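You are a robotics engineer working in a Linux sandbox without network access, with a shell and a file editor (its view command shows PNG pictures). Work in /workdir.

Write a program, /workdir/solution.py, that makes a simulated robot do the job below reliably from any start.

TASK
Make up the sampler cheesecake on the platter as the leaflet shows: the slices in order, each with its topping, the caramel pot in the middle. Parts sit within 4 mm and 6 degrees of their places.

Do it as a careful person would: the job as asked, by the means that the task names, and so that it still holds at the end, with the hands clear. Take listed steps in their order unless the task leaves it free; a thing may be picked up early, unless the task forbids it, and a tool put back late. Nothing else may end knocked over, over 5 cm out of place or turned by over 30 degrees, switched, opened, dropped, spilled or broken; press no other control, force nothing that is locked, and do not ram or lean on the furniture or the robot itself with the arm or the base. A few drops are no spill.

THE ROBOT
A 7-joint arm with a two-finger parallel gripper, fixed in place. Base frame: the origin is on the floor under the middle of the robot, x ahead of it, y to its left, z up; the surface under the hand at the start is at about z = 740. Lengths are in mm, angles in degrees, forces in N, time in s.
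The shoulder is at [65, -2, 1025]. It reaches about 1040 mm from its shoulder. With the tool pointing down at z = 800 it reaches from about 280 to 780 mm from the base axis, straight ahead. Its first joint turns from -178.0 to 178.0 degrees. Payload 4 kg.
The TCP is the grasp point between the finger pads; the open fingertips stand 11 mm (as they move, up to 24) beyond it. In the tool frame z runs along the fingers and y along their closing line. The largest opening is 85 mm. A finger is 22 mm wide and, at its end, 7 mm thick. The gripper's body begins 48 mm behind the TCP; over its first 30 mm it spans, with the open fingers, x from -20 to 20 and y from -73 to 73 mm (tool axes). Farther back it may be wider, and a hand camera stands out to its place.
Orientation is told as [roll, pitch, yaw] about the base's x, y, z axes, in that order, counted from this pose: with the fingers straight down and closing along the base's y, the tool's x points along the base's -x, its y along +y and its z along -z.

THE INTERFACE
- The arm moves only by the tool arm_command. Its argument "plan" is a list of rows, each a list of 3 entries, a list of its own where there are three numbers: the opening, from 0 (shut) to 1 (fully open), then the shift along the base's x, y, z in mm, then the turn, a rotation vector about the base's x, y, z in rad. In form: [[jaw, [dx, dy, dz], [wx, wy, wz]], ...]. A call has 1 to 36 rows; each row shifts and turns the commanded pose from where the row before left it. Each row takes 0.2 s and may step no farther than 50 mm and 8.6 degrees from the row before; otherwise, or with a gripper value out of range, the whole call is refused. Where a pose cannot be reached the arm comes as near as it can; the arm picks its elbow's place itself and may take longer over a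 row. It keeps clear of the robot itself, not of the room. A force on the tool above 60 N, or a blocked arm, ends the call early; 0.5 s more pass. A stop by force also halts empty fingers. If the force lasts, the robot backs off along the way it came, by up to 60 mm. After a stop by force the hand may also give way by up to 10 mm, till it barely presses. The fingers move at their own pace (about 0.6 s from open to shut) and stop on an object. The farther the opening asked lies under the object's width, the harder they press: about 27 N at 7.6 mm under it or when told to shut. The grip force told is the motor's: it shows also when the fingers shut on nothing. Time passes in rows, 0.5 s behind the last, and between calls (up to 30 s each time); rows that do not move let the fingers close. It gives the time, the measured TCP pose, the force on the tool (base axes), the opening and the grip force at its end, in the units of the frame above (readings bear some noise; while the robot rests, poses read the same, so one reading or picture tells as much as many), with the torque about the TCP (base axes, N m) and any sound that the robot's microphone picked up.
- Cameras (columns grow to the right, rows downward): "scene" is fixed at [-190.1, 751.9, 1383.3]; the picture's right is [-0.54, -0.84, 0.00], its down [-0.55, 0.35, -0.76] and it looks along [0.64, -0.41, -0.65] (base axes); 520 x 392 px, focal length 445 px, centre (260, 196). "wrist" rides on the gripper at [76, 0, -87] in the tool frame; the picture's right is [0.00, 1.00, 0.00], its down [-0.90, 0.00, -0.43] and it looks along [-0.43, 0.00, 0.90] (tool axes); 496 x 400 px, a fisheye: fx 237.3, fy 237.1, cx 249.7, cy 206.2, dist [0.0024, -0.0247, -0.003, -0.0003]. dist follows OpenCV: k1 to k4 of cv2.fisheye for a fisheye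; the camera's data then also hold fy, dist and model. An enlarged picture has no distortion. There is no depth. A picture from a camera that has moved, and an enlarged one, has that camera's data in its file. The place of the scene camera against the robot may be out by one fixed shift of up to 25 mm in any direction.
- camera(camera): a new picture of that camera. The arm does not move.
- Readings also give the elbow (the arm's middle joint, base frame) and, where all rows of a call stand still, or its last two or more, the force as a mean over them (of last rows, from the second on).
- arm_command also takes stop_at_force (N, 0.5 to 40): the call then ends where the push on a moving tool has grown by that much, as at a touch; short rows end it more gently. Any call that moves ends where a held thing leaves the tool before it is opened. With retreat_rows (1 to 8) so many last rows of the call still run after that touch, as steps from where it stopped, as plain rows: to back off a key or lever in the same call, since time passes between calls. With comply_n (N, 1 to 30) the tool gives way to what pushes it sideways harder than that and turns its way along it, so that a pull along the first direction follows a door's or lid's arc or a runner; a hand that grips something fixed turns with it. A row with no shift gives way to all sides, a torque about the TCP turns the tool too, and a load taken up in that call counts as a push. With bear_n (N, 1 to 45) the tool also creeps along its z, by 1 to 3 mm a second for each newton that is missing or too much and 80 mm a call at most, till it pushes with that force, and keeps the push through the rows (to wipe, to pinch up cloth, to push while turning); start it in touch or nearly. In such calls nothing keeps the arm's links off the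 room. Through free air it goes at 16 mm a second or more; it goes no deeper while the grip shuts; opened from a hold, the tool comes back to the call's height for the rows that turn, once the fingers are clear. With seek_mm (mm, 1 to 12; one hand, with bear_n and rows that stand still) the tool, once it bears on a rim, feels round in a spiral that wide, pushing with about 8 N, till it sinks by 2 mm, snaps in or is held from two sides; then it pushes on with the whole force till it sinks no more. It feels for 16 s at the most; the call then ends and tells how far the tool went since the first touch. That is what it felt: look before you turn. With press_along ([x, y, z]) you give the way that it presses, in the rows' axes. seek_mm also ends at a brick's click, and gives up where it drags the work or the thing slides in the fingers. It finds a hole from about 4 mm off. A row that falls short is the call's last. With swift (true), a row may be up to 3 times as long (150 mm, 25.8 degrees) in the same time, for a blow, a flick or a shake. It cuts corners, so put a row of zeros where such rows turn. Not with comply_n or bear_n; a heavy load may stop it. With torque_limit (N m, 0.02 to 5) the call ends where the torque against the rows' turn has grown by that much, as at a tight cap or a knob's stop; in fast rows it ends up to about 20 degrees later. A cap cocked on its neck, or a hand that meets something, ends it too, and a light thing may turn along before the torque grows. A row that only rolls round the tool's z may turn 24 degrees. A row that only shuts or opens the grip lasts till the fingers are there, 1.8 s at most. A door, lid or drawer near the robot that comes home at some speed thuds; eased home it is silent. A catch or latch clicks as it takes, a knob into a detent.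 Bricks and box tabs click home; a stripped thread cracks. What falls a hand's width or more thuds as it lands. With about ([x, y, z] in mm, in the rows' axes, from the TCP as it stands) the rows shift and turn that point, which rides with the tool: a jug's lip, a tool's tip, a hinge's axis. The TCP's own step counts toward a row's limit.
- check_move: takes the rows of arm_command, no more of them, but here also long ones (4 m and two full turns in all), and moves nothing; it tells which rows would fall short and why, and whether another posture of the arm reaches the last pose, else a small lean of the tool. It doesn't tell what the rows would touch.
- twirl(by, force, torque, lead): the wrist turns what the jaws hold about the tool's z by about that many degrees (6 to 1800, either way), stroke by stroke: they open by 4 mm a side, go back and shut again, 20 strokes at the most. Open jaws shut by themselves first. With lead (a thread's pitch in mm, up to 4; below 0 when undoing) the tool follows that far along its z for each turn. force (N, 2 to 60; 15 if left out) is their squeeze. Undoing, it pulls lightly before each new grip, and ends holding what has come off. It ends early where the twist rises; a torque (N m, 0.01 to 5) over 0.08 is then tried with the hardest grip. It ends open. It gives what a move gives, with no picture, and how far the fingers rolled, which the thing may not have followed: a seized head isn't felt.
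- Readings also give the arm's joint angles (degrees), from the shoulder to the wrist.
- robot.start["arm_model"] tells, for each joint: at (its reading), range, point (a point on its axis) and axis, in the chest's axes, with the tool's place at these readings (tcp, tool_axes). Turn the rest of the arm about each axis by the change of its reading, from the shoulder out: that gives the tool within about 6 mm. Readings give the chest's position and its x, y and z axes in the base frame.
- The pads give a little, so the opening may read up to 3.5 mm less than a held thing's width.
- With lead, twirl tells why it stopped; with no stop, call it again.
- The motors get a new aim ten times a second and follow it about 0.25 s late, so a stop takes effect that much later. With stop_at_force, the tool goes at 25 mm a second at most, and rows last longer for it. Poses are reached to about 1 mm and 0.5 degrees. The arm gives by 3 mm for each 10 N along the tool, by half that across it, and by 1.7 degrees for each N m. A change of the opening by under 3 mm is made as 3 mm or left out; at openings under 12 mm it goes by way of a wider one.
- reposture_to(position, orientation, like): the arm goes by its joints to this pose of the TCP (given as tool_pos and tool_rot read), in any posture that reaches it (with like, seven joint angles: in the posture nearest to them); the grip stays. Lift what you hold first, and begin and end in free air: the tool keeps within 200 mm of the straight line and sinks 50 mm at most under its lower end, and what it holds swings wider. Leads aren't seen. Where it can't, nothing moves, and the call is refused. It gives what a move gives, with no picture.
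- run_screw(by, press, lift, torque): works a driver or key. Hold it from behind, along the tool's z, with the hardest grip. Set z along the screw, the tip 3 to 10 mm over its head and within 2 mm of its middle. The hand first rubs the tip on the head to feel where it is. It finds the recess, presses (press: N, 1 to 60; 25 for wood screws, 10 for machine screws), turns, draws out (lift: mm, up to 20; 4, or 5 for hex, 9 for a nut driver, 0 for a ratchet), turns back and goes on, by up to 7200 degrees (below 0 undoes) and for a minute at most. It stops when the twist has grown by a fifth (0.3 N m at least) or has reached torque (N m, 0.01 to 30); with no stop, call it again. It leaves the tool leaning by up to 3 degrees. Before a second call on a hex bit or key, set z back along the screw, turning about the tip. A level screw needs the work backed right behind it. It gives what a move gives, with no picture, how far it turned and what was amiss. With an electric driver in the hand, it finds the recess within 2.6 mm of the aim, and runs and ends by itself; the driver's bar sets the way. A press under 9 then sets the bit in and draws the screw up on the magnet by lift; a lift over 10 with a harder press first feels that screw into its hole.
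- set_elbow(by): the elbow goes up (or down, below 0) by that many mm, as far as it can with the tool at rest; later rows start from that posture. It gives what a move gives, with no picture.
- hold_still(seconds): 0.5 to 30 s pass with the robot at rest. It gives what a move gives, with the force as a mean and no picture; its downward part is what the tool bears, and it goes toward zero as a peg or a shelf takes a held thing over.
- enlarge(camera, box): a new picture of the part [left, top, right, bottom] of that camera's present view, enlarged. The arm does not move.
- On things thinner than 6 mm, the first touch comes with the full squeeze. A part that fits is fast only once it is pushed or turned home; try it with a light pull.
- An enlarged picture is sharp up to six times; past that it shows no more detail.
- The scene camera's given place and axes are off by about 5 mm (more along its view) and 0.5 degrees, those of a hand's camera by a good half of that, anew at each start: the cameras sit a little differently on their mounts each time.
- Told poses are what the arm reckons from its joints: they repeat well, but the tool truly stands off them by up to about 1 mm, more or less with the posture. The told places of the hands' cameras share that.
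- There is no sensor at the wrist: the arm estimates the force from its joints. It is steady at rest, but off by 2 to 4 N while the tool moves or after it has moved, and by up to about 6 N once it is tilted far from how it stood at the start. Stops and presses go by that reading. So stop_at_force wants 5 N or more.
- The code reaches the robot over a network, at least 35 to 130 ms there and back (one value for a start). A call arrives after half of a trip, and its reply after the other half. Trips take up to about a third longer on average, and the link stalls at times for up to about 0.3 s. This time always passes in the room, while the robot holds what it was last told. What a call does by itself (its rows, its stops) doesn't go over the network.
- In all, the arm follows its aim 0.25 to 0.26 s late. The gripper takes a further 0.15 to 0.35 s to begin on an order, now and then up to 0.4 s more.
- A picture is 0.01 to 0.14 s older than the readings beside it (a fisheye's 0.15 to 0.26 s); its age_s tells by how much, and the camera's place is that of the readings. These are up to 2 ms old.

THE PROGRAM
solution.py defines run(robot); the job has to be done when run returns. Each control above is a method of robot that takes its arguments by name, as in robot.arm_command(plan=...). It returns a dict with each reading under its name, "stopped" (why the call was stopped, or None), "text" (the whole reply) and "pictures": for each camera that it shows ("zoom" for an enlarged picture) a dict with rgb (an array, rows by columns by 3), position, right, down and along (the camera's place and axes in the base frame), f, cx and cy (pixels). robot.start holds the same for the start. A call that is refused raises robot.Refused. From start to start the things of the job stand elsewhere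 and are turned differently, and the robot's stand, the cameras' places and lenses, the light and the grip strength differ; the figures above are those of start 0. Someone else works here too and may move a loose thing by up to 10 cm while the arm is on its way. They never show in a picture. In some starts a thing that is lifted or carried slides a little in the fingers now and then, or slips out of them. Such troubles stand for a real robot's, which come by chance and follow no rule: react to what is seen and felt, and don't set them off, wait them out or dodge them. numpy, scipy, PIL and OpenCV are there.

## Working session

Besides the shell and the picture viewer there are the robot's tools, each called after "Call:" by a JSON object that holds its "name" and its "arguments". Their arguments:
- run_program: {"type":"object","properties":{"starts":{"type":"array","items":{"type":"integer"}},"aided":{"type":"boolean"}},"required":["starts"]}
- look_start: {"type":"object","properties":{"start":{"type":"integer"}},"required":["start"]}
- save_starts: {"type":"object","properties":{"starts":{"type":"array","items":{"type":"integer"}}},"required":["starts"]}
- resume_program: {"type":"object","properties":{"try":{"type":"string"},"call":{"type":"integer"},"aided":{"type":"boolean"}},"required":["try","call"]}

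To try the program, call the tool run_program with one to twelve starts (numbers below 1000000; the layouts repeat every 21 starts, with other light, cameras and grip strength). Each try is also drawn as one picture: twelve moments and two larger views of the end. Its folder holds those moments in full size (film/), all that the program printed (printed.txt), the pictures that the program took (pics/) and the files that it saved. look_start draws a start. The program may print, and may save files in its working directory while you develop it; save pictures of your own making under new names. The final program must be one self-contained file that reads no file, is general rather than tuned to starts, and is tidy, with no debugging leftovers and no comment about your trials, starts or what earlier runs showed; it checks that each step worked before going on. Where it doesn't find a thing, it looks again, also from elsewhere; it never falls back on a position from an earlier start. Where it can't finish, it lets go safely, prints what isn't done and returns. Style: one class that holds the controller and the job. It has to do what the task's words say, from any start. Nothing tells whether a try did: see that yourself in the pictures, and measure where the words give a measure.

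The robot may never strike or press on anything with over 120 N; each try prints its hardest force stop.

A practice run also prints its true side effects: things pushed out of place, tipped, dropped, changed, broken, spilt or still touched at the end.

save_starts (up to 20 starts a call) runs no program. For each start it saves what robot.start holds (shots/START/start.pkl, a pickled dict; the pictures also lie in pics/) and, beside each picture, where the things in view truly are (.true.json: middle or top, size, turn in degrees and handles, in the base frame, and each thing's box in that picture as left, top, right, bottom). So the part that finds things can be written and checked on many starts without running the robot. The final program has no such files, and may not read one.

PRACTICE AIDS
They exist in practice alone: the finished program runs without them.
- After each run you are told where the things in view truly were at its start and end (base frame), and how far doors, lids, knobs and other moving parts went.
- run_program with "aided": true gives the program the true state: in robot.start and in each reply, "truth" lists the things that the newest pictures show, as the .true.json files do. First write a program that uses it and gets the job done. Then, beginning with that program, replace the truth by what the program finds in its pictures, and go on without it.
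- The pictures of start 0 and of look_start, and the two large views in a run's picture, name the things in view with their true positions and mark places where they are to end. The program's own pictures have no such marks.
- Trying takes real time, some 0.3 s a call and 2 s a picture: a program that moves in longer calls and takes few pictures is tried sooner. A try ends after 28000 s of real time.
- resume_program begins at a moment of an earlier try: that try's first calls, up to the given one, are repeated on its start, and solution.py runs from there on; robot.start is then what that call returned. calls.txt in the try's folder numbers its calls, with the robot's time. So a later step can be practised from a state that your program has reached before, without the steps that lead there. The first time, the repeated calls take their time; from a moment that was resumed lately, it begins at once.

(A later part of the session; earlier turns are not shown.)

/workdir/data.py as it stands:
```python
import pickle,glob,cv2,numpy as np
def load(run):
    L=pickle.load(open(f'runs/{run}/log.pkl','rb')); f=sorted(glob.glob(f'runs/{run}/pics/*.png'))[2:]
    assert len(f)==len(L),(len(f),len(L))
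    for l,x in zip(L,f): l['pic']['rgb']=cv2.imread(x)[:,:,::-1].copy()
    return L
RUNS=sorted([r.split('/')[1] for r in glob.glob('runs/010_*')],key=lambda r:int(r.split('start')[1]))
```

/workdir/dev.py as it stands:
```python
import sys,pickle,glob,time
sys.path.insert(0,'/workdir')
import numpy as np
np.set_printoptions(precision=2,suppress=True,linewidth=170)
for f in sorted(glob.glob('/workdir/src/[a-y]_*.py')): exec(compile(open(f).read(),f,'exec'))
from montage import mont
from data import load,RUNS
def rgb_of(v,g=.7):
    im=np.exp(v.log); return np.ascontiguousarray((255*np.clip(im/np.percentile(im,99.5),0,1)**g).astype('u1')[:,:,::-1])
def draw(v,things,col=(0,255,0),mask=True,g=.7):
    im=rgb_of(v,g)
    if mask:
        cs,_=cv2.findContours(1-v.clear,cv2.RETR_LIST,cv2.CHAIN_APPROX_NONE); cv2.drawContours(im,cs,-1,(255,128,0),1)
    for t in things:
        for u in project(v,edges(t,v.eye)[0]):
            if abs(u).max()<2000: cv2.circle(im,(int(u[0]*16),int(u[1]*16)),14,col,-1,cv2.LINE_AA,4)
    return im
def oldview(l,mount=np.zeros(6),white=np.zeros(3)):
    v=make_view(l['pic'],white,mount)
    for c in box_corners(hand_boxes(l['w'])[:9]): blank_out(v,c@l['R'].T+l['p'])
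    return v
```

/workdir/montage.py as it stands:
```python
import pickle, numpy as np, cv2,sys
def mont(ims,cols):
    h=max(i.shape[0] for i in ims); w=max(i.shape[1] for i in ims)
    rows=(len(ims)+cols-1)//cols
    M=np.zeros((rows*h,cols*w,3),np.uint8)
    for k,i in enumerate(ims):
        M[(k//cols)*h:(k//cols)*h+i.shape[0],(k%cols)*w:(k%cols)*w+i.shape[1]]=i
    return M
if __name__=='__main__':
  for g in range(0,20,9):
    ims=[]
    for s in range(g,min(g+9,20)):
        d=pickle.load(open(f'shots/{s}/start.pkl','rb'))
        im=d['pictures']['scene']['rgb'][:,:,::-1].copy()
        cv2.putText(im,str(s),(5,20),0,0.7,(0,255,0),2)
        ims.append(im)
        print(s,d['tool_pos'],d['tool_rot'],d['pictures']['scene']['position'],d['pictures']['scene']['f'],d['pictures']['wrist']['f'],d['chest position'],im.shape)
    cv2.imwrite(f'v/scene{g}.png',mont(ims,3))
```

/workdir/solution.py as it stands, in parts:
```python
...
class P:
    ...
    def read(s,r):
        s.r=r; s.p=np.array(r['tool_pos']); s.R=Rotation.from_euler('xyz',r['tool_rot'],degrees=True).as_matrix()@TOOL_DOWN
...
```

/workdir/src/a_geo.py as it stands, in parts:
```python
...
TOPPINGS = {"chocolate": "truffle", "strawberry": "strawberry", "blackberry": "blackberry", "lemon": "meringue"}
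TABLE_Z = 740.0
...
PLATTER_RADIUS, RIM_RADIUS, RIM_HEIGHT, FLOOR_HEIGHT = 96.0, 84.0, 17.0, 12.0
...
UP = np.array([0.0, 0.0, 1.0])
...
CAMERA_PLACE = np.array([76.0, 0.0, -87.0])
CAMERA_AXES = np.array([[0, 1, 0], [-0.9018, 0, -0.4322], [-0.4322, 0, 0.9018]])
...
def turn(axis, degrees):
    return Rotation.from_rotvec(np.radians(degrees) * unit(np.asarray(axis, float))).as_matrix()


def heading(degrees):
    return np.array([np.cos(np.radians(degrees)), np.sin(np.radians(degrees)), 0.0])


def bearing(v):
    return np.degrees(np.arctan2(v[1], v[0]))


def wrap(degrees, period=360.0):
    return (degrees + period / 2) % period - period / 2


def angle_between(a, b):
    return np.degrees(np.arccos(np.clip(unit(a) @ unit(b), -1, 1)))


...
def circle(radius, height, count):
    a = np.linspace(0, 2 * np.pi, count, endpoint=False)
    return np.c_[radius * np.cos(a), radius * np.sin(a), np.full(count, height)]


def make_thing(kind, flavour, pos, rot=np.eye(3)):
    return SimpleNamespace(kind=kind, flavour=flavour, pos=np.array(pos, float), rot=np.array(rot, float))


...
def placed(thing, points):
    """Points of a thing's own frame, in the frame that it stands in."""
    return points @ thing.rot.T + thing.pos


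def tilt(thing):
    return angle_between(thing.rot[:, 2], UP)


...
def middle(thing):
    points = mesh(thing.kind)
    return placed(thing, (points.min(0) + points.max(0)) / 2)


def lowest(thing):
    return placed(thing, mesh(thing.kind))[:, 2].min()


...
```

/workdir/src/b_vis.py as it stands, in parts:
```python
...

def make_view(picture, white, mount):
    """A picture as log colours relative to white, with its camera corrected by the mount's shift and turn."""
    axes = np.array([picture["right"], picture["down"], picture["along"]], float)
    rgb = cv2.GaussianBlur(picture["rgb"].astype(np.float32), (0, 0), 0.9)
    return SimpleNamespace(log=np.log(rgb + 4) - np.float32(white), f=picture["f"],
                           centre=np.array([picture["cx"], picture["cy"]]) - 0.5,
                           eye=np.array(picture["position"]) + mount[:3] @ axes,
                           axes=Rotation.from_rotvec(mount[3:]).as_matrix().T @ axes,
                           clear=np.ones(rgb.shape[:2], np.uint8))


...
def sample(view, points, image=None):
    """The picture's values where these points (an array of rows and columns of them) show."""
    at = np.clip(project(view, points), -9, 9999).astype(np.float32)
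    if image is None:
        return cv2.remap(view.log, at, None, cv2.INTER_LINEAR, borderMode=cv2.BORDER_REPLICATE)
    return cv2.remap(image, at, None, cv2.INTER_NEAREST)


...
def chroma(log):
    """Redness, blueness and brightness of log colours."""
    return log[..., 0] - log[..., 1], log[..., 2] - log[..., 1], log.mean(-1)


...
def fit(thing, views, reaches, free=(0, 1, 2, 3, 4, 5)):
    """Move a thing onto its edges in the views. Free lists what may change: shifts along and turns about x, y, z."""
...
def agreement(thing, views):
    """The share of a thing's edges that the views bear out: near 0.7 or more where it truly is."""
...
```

```bash
cd /workdir && cat > t5.py <<'E'
from dev import *
L=load('010_start7')
for l in L[:15]+L[17:30:2]:
    p=l['pic']; A=np.array([p['right'],p['down'],p['along']])
    D=(A@l['R']).T@CAMERA_AXES
    print(l['tag'][:8].ljust(8),(np.array(p['position'])-l['p'])@l['R'],np.degrees(Rotation.from_matrix(D).as_rotvec()),p['f'],p['cx'],p['cy'])
E
python3 t5.py
```

```text
first    [ 77.56  -0.09 -87.3 ] [0.04 0.11 0.06] 375.4 247.1 250.9
survey   [ 77.44   0.16 -87.42] [-0.03  0.11  0.07] 386.0 247.0 288.3
survey   [ 77.71  -0.37 -87.3 ] [0.01 0.04 0.06] 386.0 247.0 288.3
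survey   [ 77.38  -0.33 -87.32] [-0.05  0.08  0.05] 386.0 247.0 288.3
survey   [ 77.69  -0.11 -87.33] [0.02 0.01 0.05] 386.0 247.0 288.3
survey   [ 77.82   0.14 -87.34] [-0.02  0.1   0.06] 386.0 247.0 288.3
survey   [ 77.49  -0.32 -87.6 ] [-0.06  0.09  0.03] 386.0 247.0 288.3
survey   [ 77.42  -0.24 -87.3 ] [-0.04  0.1   0.02] 386.0 247.0 288.3
survey   [ 77.69  -0.28 -87.29] [0.03 0.07 0.01] 386.0 247.0 288.3
platter  [ 77.32  -0.2  -87.64] [ 0.04  0.11 -0.02] 724.7 252.2 250.3
platter  [ 77.27  -0.5  -87.76] [-0.01  0.04  0.03] 488.5 249.8 248.4
platter  [ 75.87  -0.87 -87.8 ] [-0.06  0.1  -0.03] 488.5 249.8 251.2
platter  [ 75.62  -0.19 -88.13] [-0.06  0.18  0.03] 488.5 249.8 251.2
platter  [ 76.59   0.64 -87.83] [ 0.06  0.16 -0.01] 488.5 251.1 248.4
platter  [ 76.01   0.75 -87.93] [0.04 0.14 0.04] 485.8 253.9 251.1
meringue [ 77.13  -0.51 -87.33] [-0.02  0.12 -0.04] 1051.6 240.6 875.5
blackber [ 77.26  -0.76 -87.77] [-0.02  0.12 -0.01] 973.9 893.0 159.0
blackber [ 76.98  -0.57 -87.46] [ 0.01  0.13 -0.01] 969.5 -398.3 159.4
truffle  [ 77.34  -0.27 -86.88] [-0.    0.02  0.04] 1029.1 240.5 887.4
strawber [ 77.44  -0.27 -87.61] [-0.02  0.05  0.03] 971.7 892.1 153.9
strawber [ 77.61  -0.26 -87.32] [-0.03  0.03 -0.01] 962.0 -400.1 154.3
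meringue [ 77.22  -0.33 -87.41] [-0.04  0.09  0.04] 1018.3 246.4 893.1
```

```bash
cd /workdir && python3 - <<'E'
s=open('src/b_vis.py').read()
s=s.replace('''def make_view(picture, white, mount):
    """A picture as log colours relative to white, with its camera corrected by the mount's shift and turn."""
''','''def make_view(picture, eye, white, mount):
    """A picture as log colours relative to white, with its camera corrected by the mount's shift and turn."""
''').replace('eye=np.array(picture["position"]) + mount[:3] @ axes','eye=eye + mount[:3] @ axes')
open('src/b_vis.py','w').write(s)
s=open('dev.py').read()
s=s.replace("v=make_view(l['pic'],white,mount)","v=make_view(l['pic'],l['p']+l['R']@CAMERA_PLACE,white,mount)")
open('dev.py','w').write(s)
E
python3 t2.py | grep -v True
```

```text
010_start0 False [ 0.31 -0.5  -0.  ] [-1.05 -3.04  3.36] [-0.1  -0.19  0.28] 0.240 [0.75 0.76 0.74 0.73 0.72 0.72 0.72]
010_start3 False [ 1.14 -0.23  0.  ] [1.11 1.83 0.53] [-0.08 -0.1  -0.01] 0.181 [0.79 0.76 0.73 0.72 0.73 0.74 0.78]
010_start7 False [ 0.89 -0.12  0.  ] [ 0.71 -2.62 -1.03] [-0.26 -0.35 -0.24] 0.207 [0.79 0.76 0.75 0.74 0.75 0.71 0.78]
010_start10 False [ 0.5 -0.3  0. ] [ 0.53 -0.94  3.05] [-0.02  0.1  -0.04] 0.261 [0.75 0.74 0.71 0.72 0.72 0.72 0.71]
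010_start11 False [-0.84  0.44 -0.  ] [-1.85 -3.13 -1.39] [-0.2  -0.08  0.06] 0.258 [0.77 0.75 0.72 0.7  0.71 0.71 0.73]
010_start13 False [ 0.17  0.33 -0.  ] [ 0.26 -1.03  3.36] [ 0.3   0.06 -0.44] 0.331 [0.73 0.7  0.68 0.69 0.69 0.68 0.67]
010_start15 False [0.28 0.16 0.  ] [0.24 0.9  0.  ] [ 0.01 -0.01  0.04] 0.217 [0.79 0.75 0.73 0.72 0.71 0.74 0.75]
010_start16 False [ 0.16 -0.58 -0.  ] [-1.47 -1.57 -7.57] [ 0.05  0.   -0.03] 0.286 [0.74 0.72 0.7  0.68 0.69 0.7  0.66]
```

View /workdir/v/a.png

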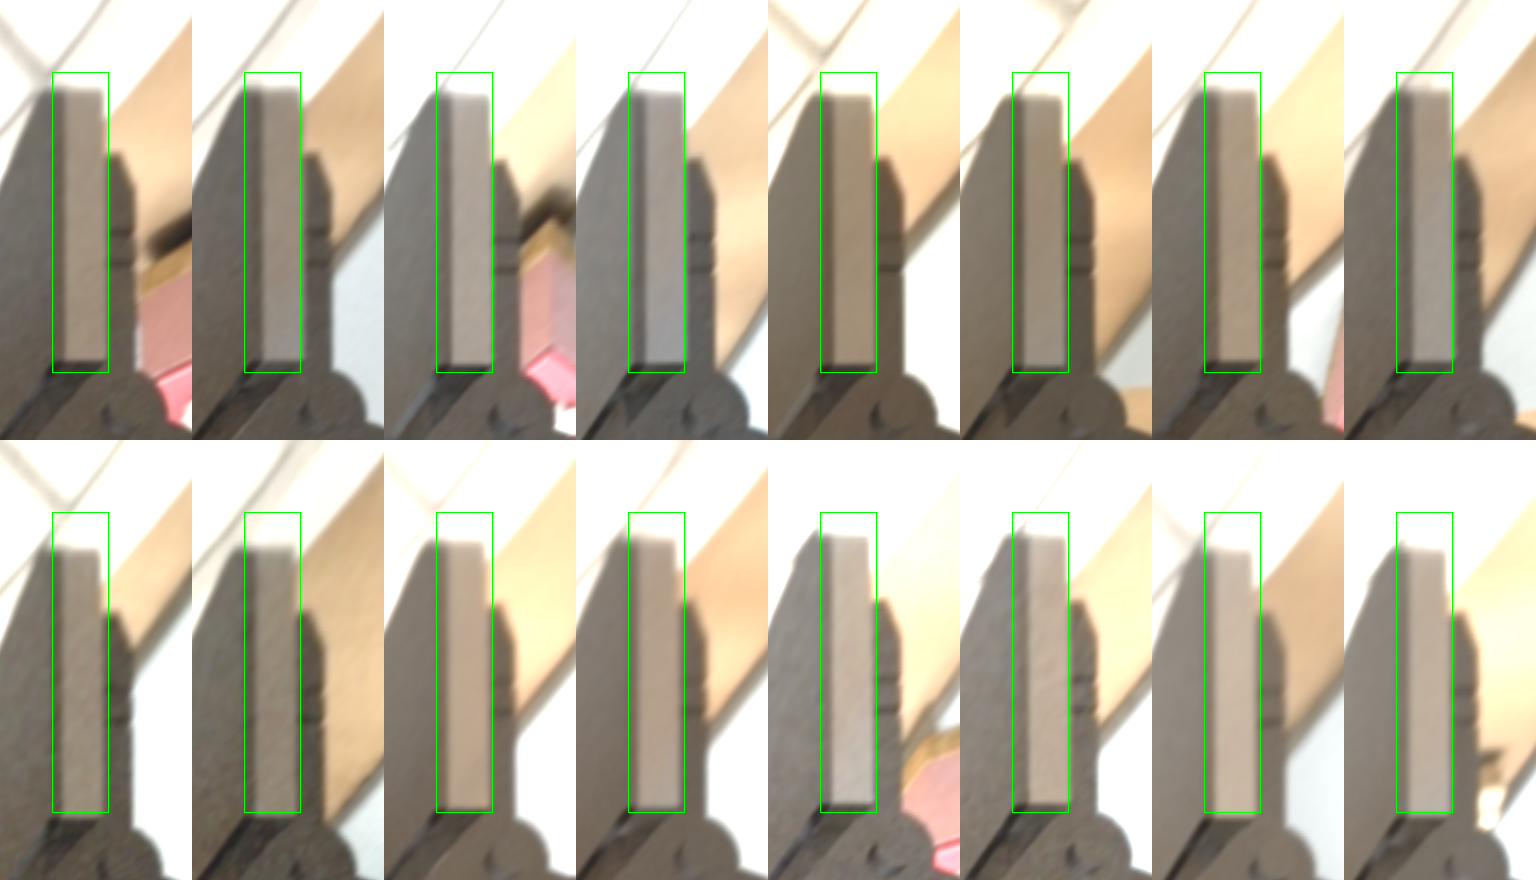

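```bash
cd /workdir && cat > t6.py <<'E'
from dev import *
M=pickle.load(open('mounts.pkl','rb')); ims=[]; rng=np.random.default_rng(0)
def hyps(kind,mid):
    for t,n in ((0,1),(50,4),(97,10),(140,6),(180,1)):
        for a in np.arange(n)*360/n:
            th=make_thing(kind,None,mid,turn(heading(a),t)); th.pos=th.pos+mid-middle(th); yield th
def score(th,vs):
    return np.mean([agreement(fit(th,[v],(1.5,1),(0,1,2)),[v]) for v in vs])
for run in RUNS:
    L=load(run); ls=[l for l in L if 'thing' in l and l['thing']['name'] in TOPPINGS.values()]
    for i in range(0,len(ls),3):
        t=ls[i]['thing']; vs=[oldview(l,M[run]) for l in ls[i:i+3]]
        t0=time.time()
        th=make_thing(t['name'],None,np.array(t['centre'])-[0,0,11]+rng.normal(0,1.5,3)); th=fit(th,vs,(6,5,4,3),(0,1,2)); mid=middle(th)
        H=[fit(h,vs,(3,3,2,2,1.5,1.5)) for h in hyps(t['name'],mid)]; S=np.array([score(h,vs) for h in H]); b=H[S.argmax()]
        other=[s for h,s in zip(H,S) if angle_between(h.rot[:,2],b.rot[:,2])>35]
        bad=abs(tilt(b)-t['tilt'])>12 or S.max()-max(other)<.05
        if bad or t['tilt']: print(run[4:],t['name'][:6],t['tilt'],'-> %.0f az %.0f'%(tilt(b),bearing(b.rot[:,2])),t['yaw'],middle(b)-t['centre'],'low %.1f'%lowest(b),'%.2f %.2f'%(S.max(),max(other)),'%.1fs'%(time.time()-t0),'BAD' if bad else '')
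        if bad and len(ims)<36: ims+=[cv2.resize(draw(v,[b])[70:426,70:426],(250,250),interpolation=cv2.INTER_AREA) for v in vs]
cv2.imwrite('v/a.png',mont(ims,6))
E
python3 t6.py
```

```text
start0 blackb 0 -> 5 az -155 118.0 [ 0.61 -0.54  0.06] low 749.0 0.77 0.74 0.3s BAD
start0 mering 0 -> 3 az -147 -55.0 [-0.1   0.22 -0.19] low 749.5 0.66 0.63 0.3s BAD
start0 blackb 0 -> 6 az -17 79.0 [ 0.19  0.24 -0.05] low 748.7 0.70 0.69 0.3s BAD
start0 truffl 104 -> 99 az -69 -153.0 [ 1.26 -0.28 -0.52] low 739.1 0.76 0.67 0.3s 
start3 truffl 162 -> 160 az 176 -10.0 [ 0.57 -0.71 -0.8 ] low 739.7 0.80 0.75 0.3s BAD
start3 blackb 101 -> 102 az -8 78.0 [ 0.53 -0.68 -0.39] low 739.4 0.80 0.65 0.3s 
start3 mering 0 -> 6 az -163 152.0 [ 0.57  0.07 -0.54] low 748.7 0.67 0.63 0.3s BAD
start3 truffl 0 -> 2 az 156 -97.0 [ 0.9   0.19 -0.66] low 749.4 0.77 0.74 0.3s BAD
start7 mering 0 -> 4 az 170 -132.0 [ 0.34 -0.56 -0.55] low 738.9 0.61 0.60 0.3s BAD
start7 blackb 0 -> 2 az -109 169.0 [ 1.13 -0.11  0.6 ] low 749.9 0.73 0.73 0.3s BAD
start7 truffl 0 -> 1 az -164 -68.0 [ 0.9  -0.54 -0.56] low 749.6 0.82 0.78 0.3s BAD
start7 mering 0 -> 1 az -44 83.0 [ 1.52 -0.08 -0.11] low 749.7 0.67 0.62 0.3s BAD
start7 truffl 103 -> 95 az -49 52.0 [ 1.3  -0.77 -0.3 ] low 739.3 0.75 0.68 0.3s 
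start10 blackb 0 -> 6 az -142 -20.0 [ 0.79 -0.25  0.09] low 748.9 0.73 0.71 0.3s BAD
start10 mering 90 -> 91 az -43 -132.0 [ 0.52 -0.59 -0.44] low 739.2 0.77 0.57 0.3s 
start10 truffl 0 -> 6 az 22 115.0 [ 0.65 -0.16 -0.84] low 748.8 0.76 0.75 0.3s BAD
start10 truffl 0 -> 1 az 70 114.0 [ 0.89 -0.25 -0.37] low 739.9 0.81 0.76 0.3s BAD
start11 truffl 104 -> 105 az 46 132.0 [-0.6   0.66  0.06] low 739.8 0.75 0.73 0.3s BAD
start11 truffl 0 -> 173 az -128 -156.0 [-0.88  0.23 -4.25] low 746.1 0.76 0.75 0.3s BAD
start11 blackb 101 -> 92 az 136 97.0 [-0.77  0.46 -0.56] low 739.0 0.76 0.62 0.3s 
start13 blackb 0 -> 3 az 136 44.0 [-1.12  1.05  2.88] low 741.9 0.54 0.53 0.3s BAD
start13 mering 116 -> 125 az -27 20.0 [-0.39  1.07  0.25] low 739.7 0.66 0.53 0.3s 
start13 blackb 0 -> 172 az 27 -42.0 [ 0.44  0.21 -5.02] low 734.2 0.72 0.71 0.3s BAD
start13 truffl 0 -> 5 az 77 144.0 [ 0.71  0.01 -0.88] low 738.9 0.77 0.73 0.3s BAD
start13 truffl 0 -> 6 az 58 -121.0 [ 0.43  0.32 -1.3 ] low 738.3 0.74 0.72 0.3s BAD
start13 mering 0 -> 170 az 104 48.0 [ -0.66   1.01 -11.98] low 728.1 0.59 0.59 0.4s BAD
start15 truffl 87 -> 85 az -46 -116.0 [ 1.2  -0.42 -0.28] low 739.0 0.78 0.65 0.4s 
start15 blackb 0 -> 4 az -134 7.0 [ 0.97 -0.66  0.26] low 749.3 0.77 0.75 0.3s BAD
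start15 truffl 0 -> 1 az 122 8.0 [ 1.12 -0.57 -0.79] low 739.4 0.80 0.76 0.3s BAD
start16 blackb 0 -> 176 az 71 -96.0 [-0.59 -0.08 -4.75] low 734.6 0.72 0.72 0.3s BAD
start16 blackb 0 -> 177 az -135 176.0 [-0.65  0.48 -3.99] low 735.4 0.71 0.71 0.3s BAD
start16 strawb 105 -> 104 az -46 -14.0 [ 0.4   0.08 -1.19] low 739.2 0.85 0.60 0.3s 
start16 truffl 0 -> 3 az -85 -93.0 [-0.58 -0.13 -0.14] low 749.8 0.82 0.80 0.3s BAD
start16 mering 0 -> 3 az -12 -10.0 [ 0.34 -0.7  -0.59] low 749.0 0.63 0.60 0.3s BAD
start16 mering 90 -> 90 az 135 -135.0 [-0.29 -1.18  0.32] low 739.9 0.74 0.59 0.3s 
start16 truffl 0 -> 2 az 165 -157.0 [ 0.33  0.06 -1.04] low 749.0 0.75 0.72 0.3s BAD
```

View /workdir/v/a.png

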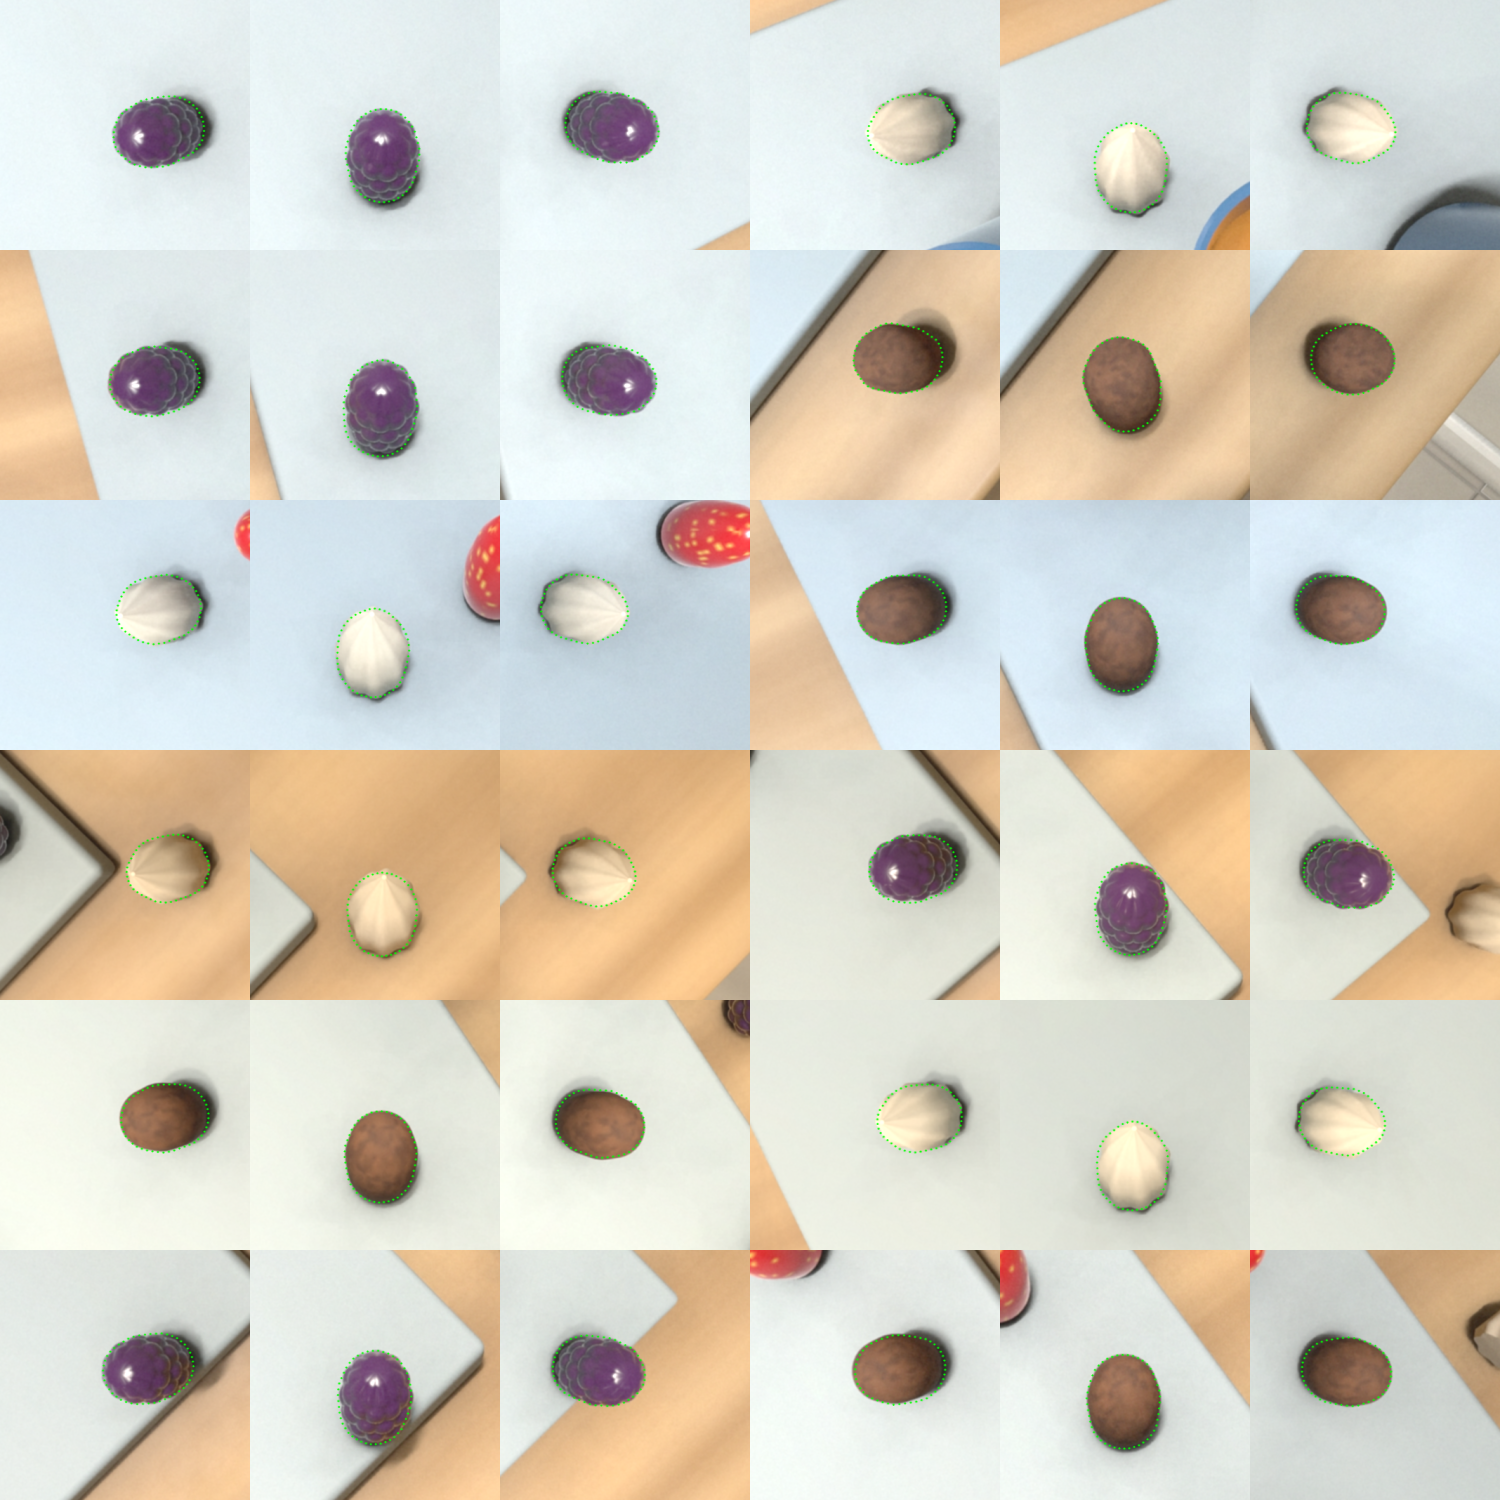

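```bash
cd /workdir && cat > src/c_map.py <<'E'

# ---------------------------------------------------------------- finding things

CELL = 2.0


def colour_masks(log):
    """Which pixels look like what. Only tints count, so that shadows and exposure matter little."""
    red, blue, _ = chroma(log)
    masks = {"wood": (abs(red - 0.24) < 0.11) & (abs(blue + 0.32) < 0.14) & (abs(red + blue + 0.07) < 0.085),
             "board": (abs(red + 0.1) < 0.075) & (abs(blue - 0.07) < 0.08),
             "white": (abs(red - 0.04) < 0.075) & (abs(blue + 0.065) < 0.1),
             "strawberry": (red > 0.6) & (red + blue > 0.45) & (blue < 0.4),
             "lemon": (blue < -0.7) & (red < 0.4),
             "chocolate": (red > 0.15) & (red < 0.6) & (red + blue > 0.06) & (blue < 0.05),
             "blackberry": (blue > 0.18) & (red > 0.08),
             "caramel": ((red > 0.4) & (red + blue < 0) & (blue < -0.6)) | ((red < -0.22) & (blue > 0.12))}
    return {name: mask.astype(np.uint8) for name, mask in masks.items()}


def colour_name(thing):
    return "white" if thing.kind == "meringue" else thing.flavour


def level_grid(centre, half, cell=CELL):
    x, y = np.meshgrid(*(np.arange(c - half, c + half, cell) for c in centre[:2]))
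    return np.stack([x, y, np.zeros_like(x)], axis=-1)


def disc(size):
    return cv2.getStructuringElement(cv2.MORPH_ELLIPSE, (2 * int(size / CELL) + 1,) * 2)


def disc_mean(image, size):
    return cv2.filter2D(image.astype(np.float32), -1, disc(size) / np.float32(disc(size).sum()))


def peaks(score, least, apart):
    """Cells of the highest scores, best first, no two of them nearer than apart."""
    score = score.copy()
    while score.max() > least:
        row, column = np.unravel_index(score.argmax(), score.shape)
        yield row, column
        cv2.circle(score, (int(column), int(row)), int(apart / CELL), 0, -1)


def find_platter(view, around):
    """Where the view best shows a rim of the platter's size that is lighter than its surroundings all round."""
    grid = level_grid(around, 750, 4.0) + (TABLE_Z + RIM_HEIGHT) * UP
    light = sample(view, grid).min(axis=2)
    seen = sample(view, grid, view.clear).astype(bool)
    votes = np.zeros(light.shape)
    for spoke in circle(1, 0, 48):
        inner, outer = (np.round(-spoke[1::-1] * r / 4).astype(int) for r in (89, 104))
        contrast = np.roll(light, inner, (0, 1)) - np.roll(light, outer, (0, 1))
        votes += np.clip(contrast, -0.1, 0.25) * np.roll(seen, inner, (0, 1)) * np.roll(seen, outer, (0, 1))
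    return make_thing("platter", None, grid[np.unravel_index(votes.argmax(), votes.shape)] - RIM_HEIGHT * UP)


def rib_bearing(platter, views):
    """The bearing of one of the ribs of the empty platter: the darkest of the spokes, taken eight at a time."""
    angles = np.arange(0, 360, 0.5)
    spokes = circle(1, 0, len(angles))[:, None] * np.linspace(42, 76, 18)[:, None] + platter.pos + FLOOR_HEIGHT * UP
    darkness = 0
    for view in views:
        light = sample(view, spokes).mean(axis=2)
        dip = ndimage.median_filter(light, (25, 1), mode="wrap") - light
        darkness = darkness + (np.clip(dip, 0, 0.3) * sample(view, spokes, view.clear)).mean(axis=1)
    darkness = ndimage.gaussian_filter1d(darkness.reshape(8, -1).sum(axis=0), 3, mode="wrap")
    return angles[darkness.argmax()]


def vote(views, masks, grid, name):
    """The share of the views that see this colour at each point of the grid."""
    seen = sum(sample(view, grid, view.clear) for view in views)
    count = sum(sample(view, grid, view.clear & mask[name]) for view, mask in zip(views, masks))
    return count / np.maximum(seen, 1)


def rectangles(mask, least_area):
    """Masks of the rectangles round the large patches of a mask, and their corner cells; the largest first."""
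    outlines = cv2.findContours(mask.astype(np.uint8), cv2.RETR_EXTERNAL, cv2.CHAIN_APPROX_SIMPLE)[0]
    outlines = sorted((o for o in outlines if cv2.contourArea(o) * CELL ** 2 > least_area), key=cv2.contourArea)
    return [cv2.boxPoints(cv2.minAreaRect(o)) for o in reversed(outlines)]


def filled(shape, corners):
    mask = np.zeros(shape, np.uint8)
    cv2.fillConvexPoly(mask, np.round(corners * 16).astype(np.int32), 1, shift=4)
    return mask > 0

E
cat > t7.py <<'E'
from dev import *
M=pickle.load(open('mounts.pkl','rb')); ims=[]
pal={'wood':(80,130,180),'board':(170,150,120),'white':(255,255,255),'strawberry':(0,0,255),'lemon':(0,255,255),'chocolate':(0,255,0),'blackberry':(200,0,160),'caramel':(255,0,0)}
for run in sys.argv[1:]:
    run='010_start'+run
    L=load(run); v=oldview(L[0],M[run]); p=find_platter(v,v.eye); p=fit(p,[v],(6,4,3,2),(0,1))
    t=[t for t in L[0]['truth'] if 'platter' in t['name']][0]
    c=sample(v,(placed(p,circle(90,17,100)))[None])[0]; white=np.median(c,0)
    print(run,p.pos-t['centre'],agreement(p,[v]),np.exp(white),wrap(rib_bearing(p,[oldview(l,M[run]) for l in L if l['tag']=='platter'])-22.5-t['yaw'],45))
    vs=[oldview(l,M[run],white) for l in L if l['tag']=='survey']
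    for i in (2,3,5):
        v=vs[i]; m=colour_masks(cv2.GaussianBlur(v.log,(0,0),1)); im=np.zeros((496,496,3),'u1')
        for k,c in pal.items(): im[m[k]>0]=c
        im[v.clear==0]//=3; ims.append(im)
cv2.imwrite('v/a.png',mont(ims,3))
E
python3 t7.py 0 13 16
```

```text
010_start0 [-0.09 -0.89 -8.  ] 0.7620760169181245 [190.99 183.73 173.55] 0.5
010_start13 [ 0.17  0.11 -8.  ] 0.6711697028494381 [258.64 245.97 227.88] 0.0
010_start16 [ 0.24 -0.77 -8.  ] 0.6631861606378155 [258.7  258.54 248.53] 0.0
```

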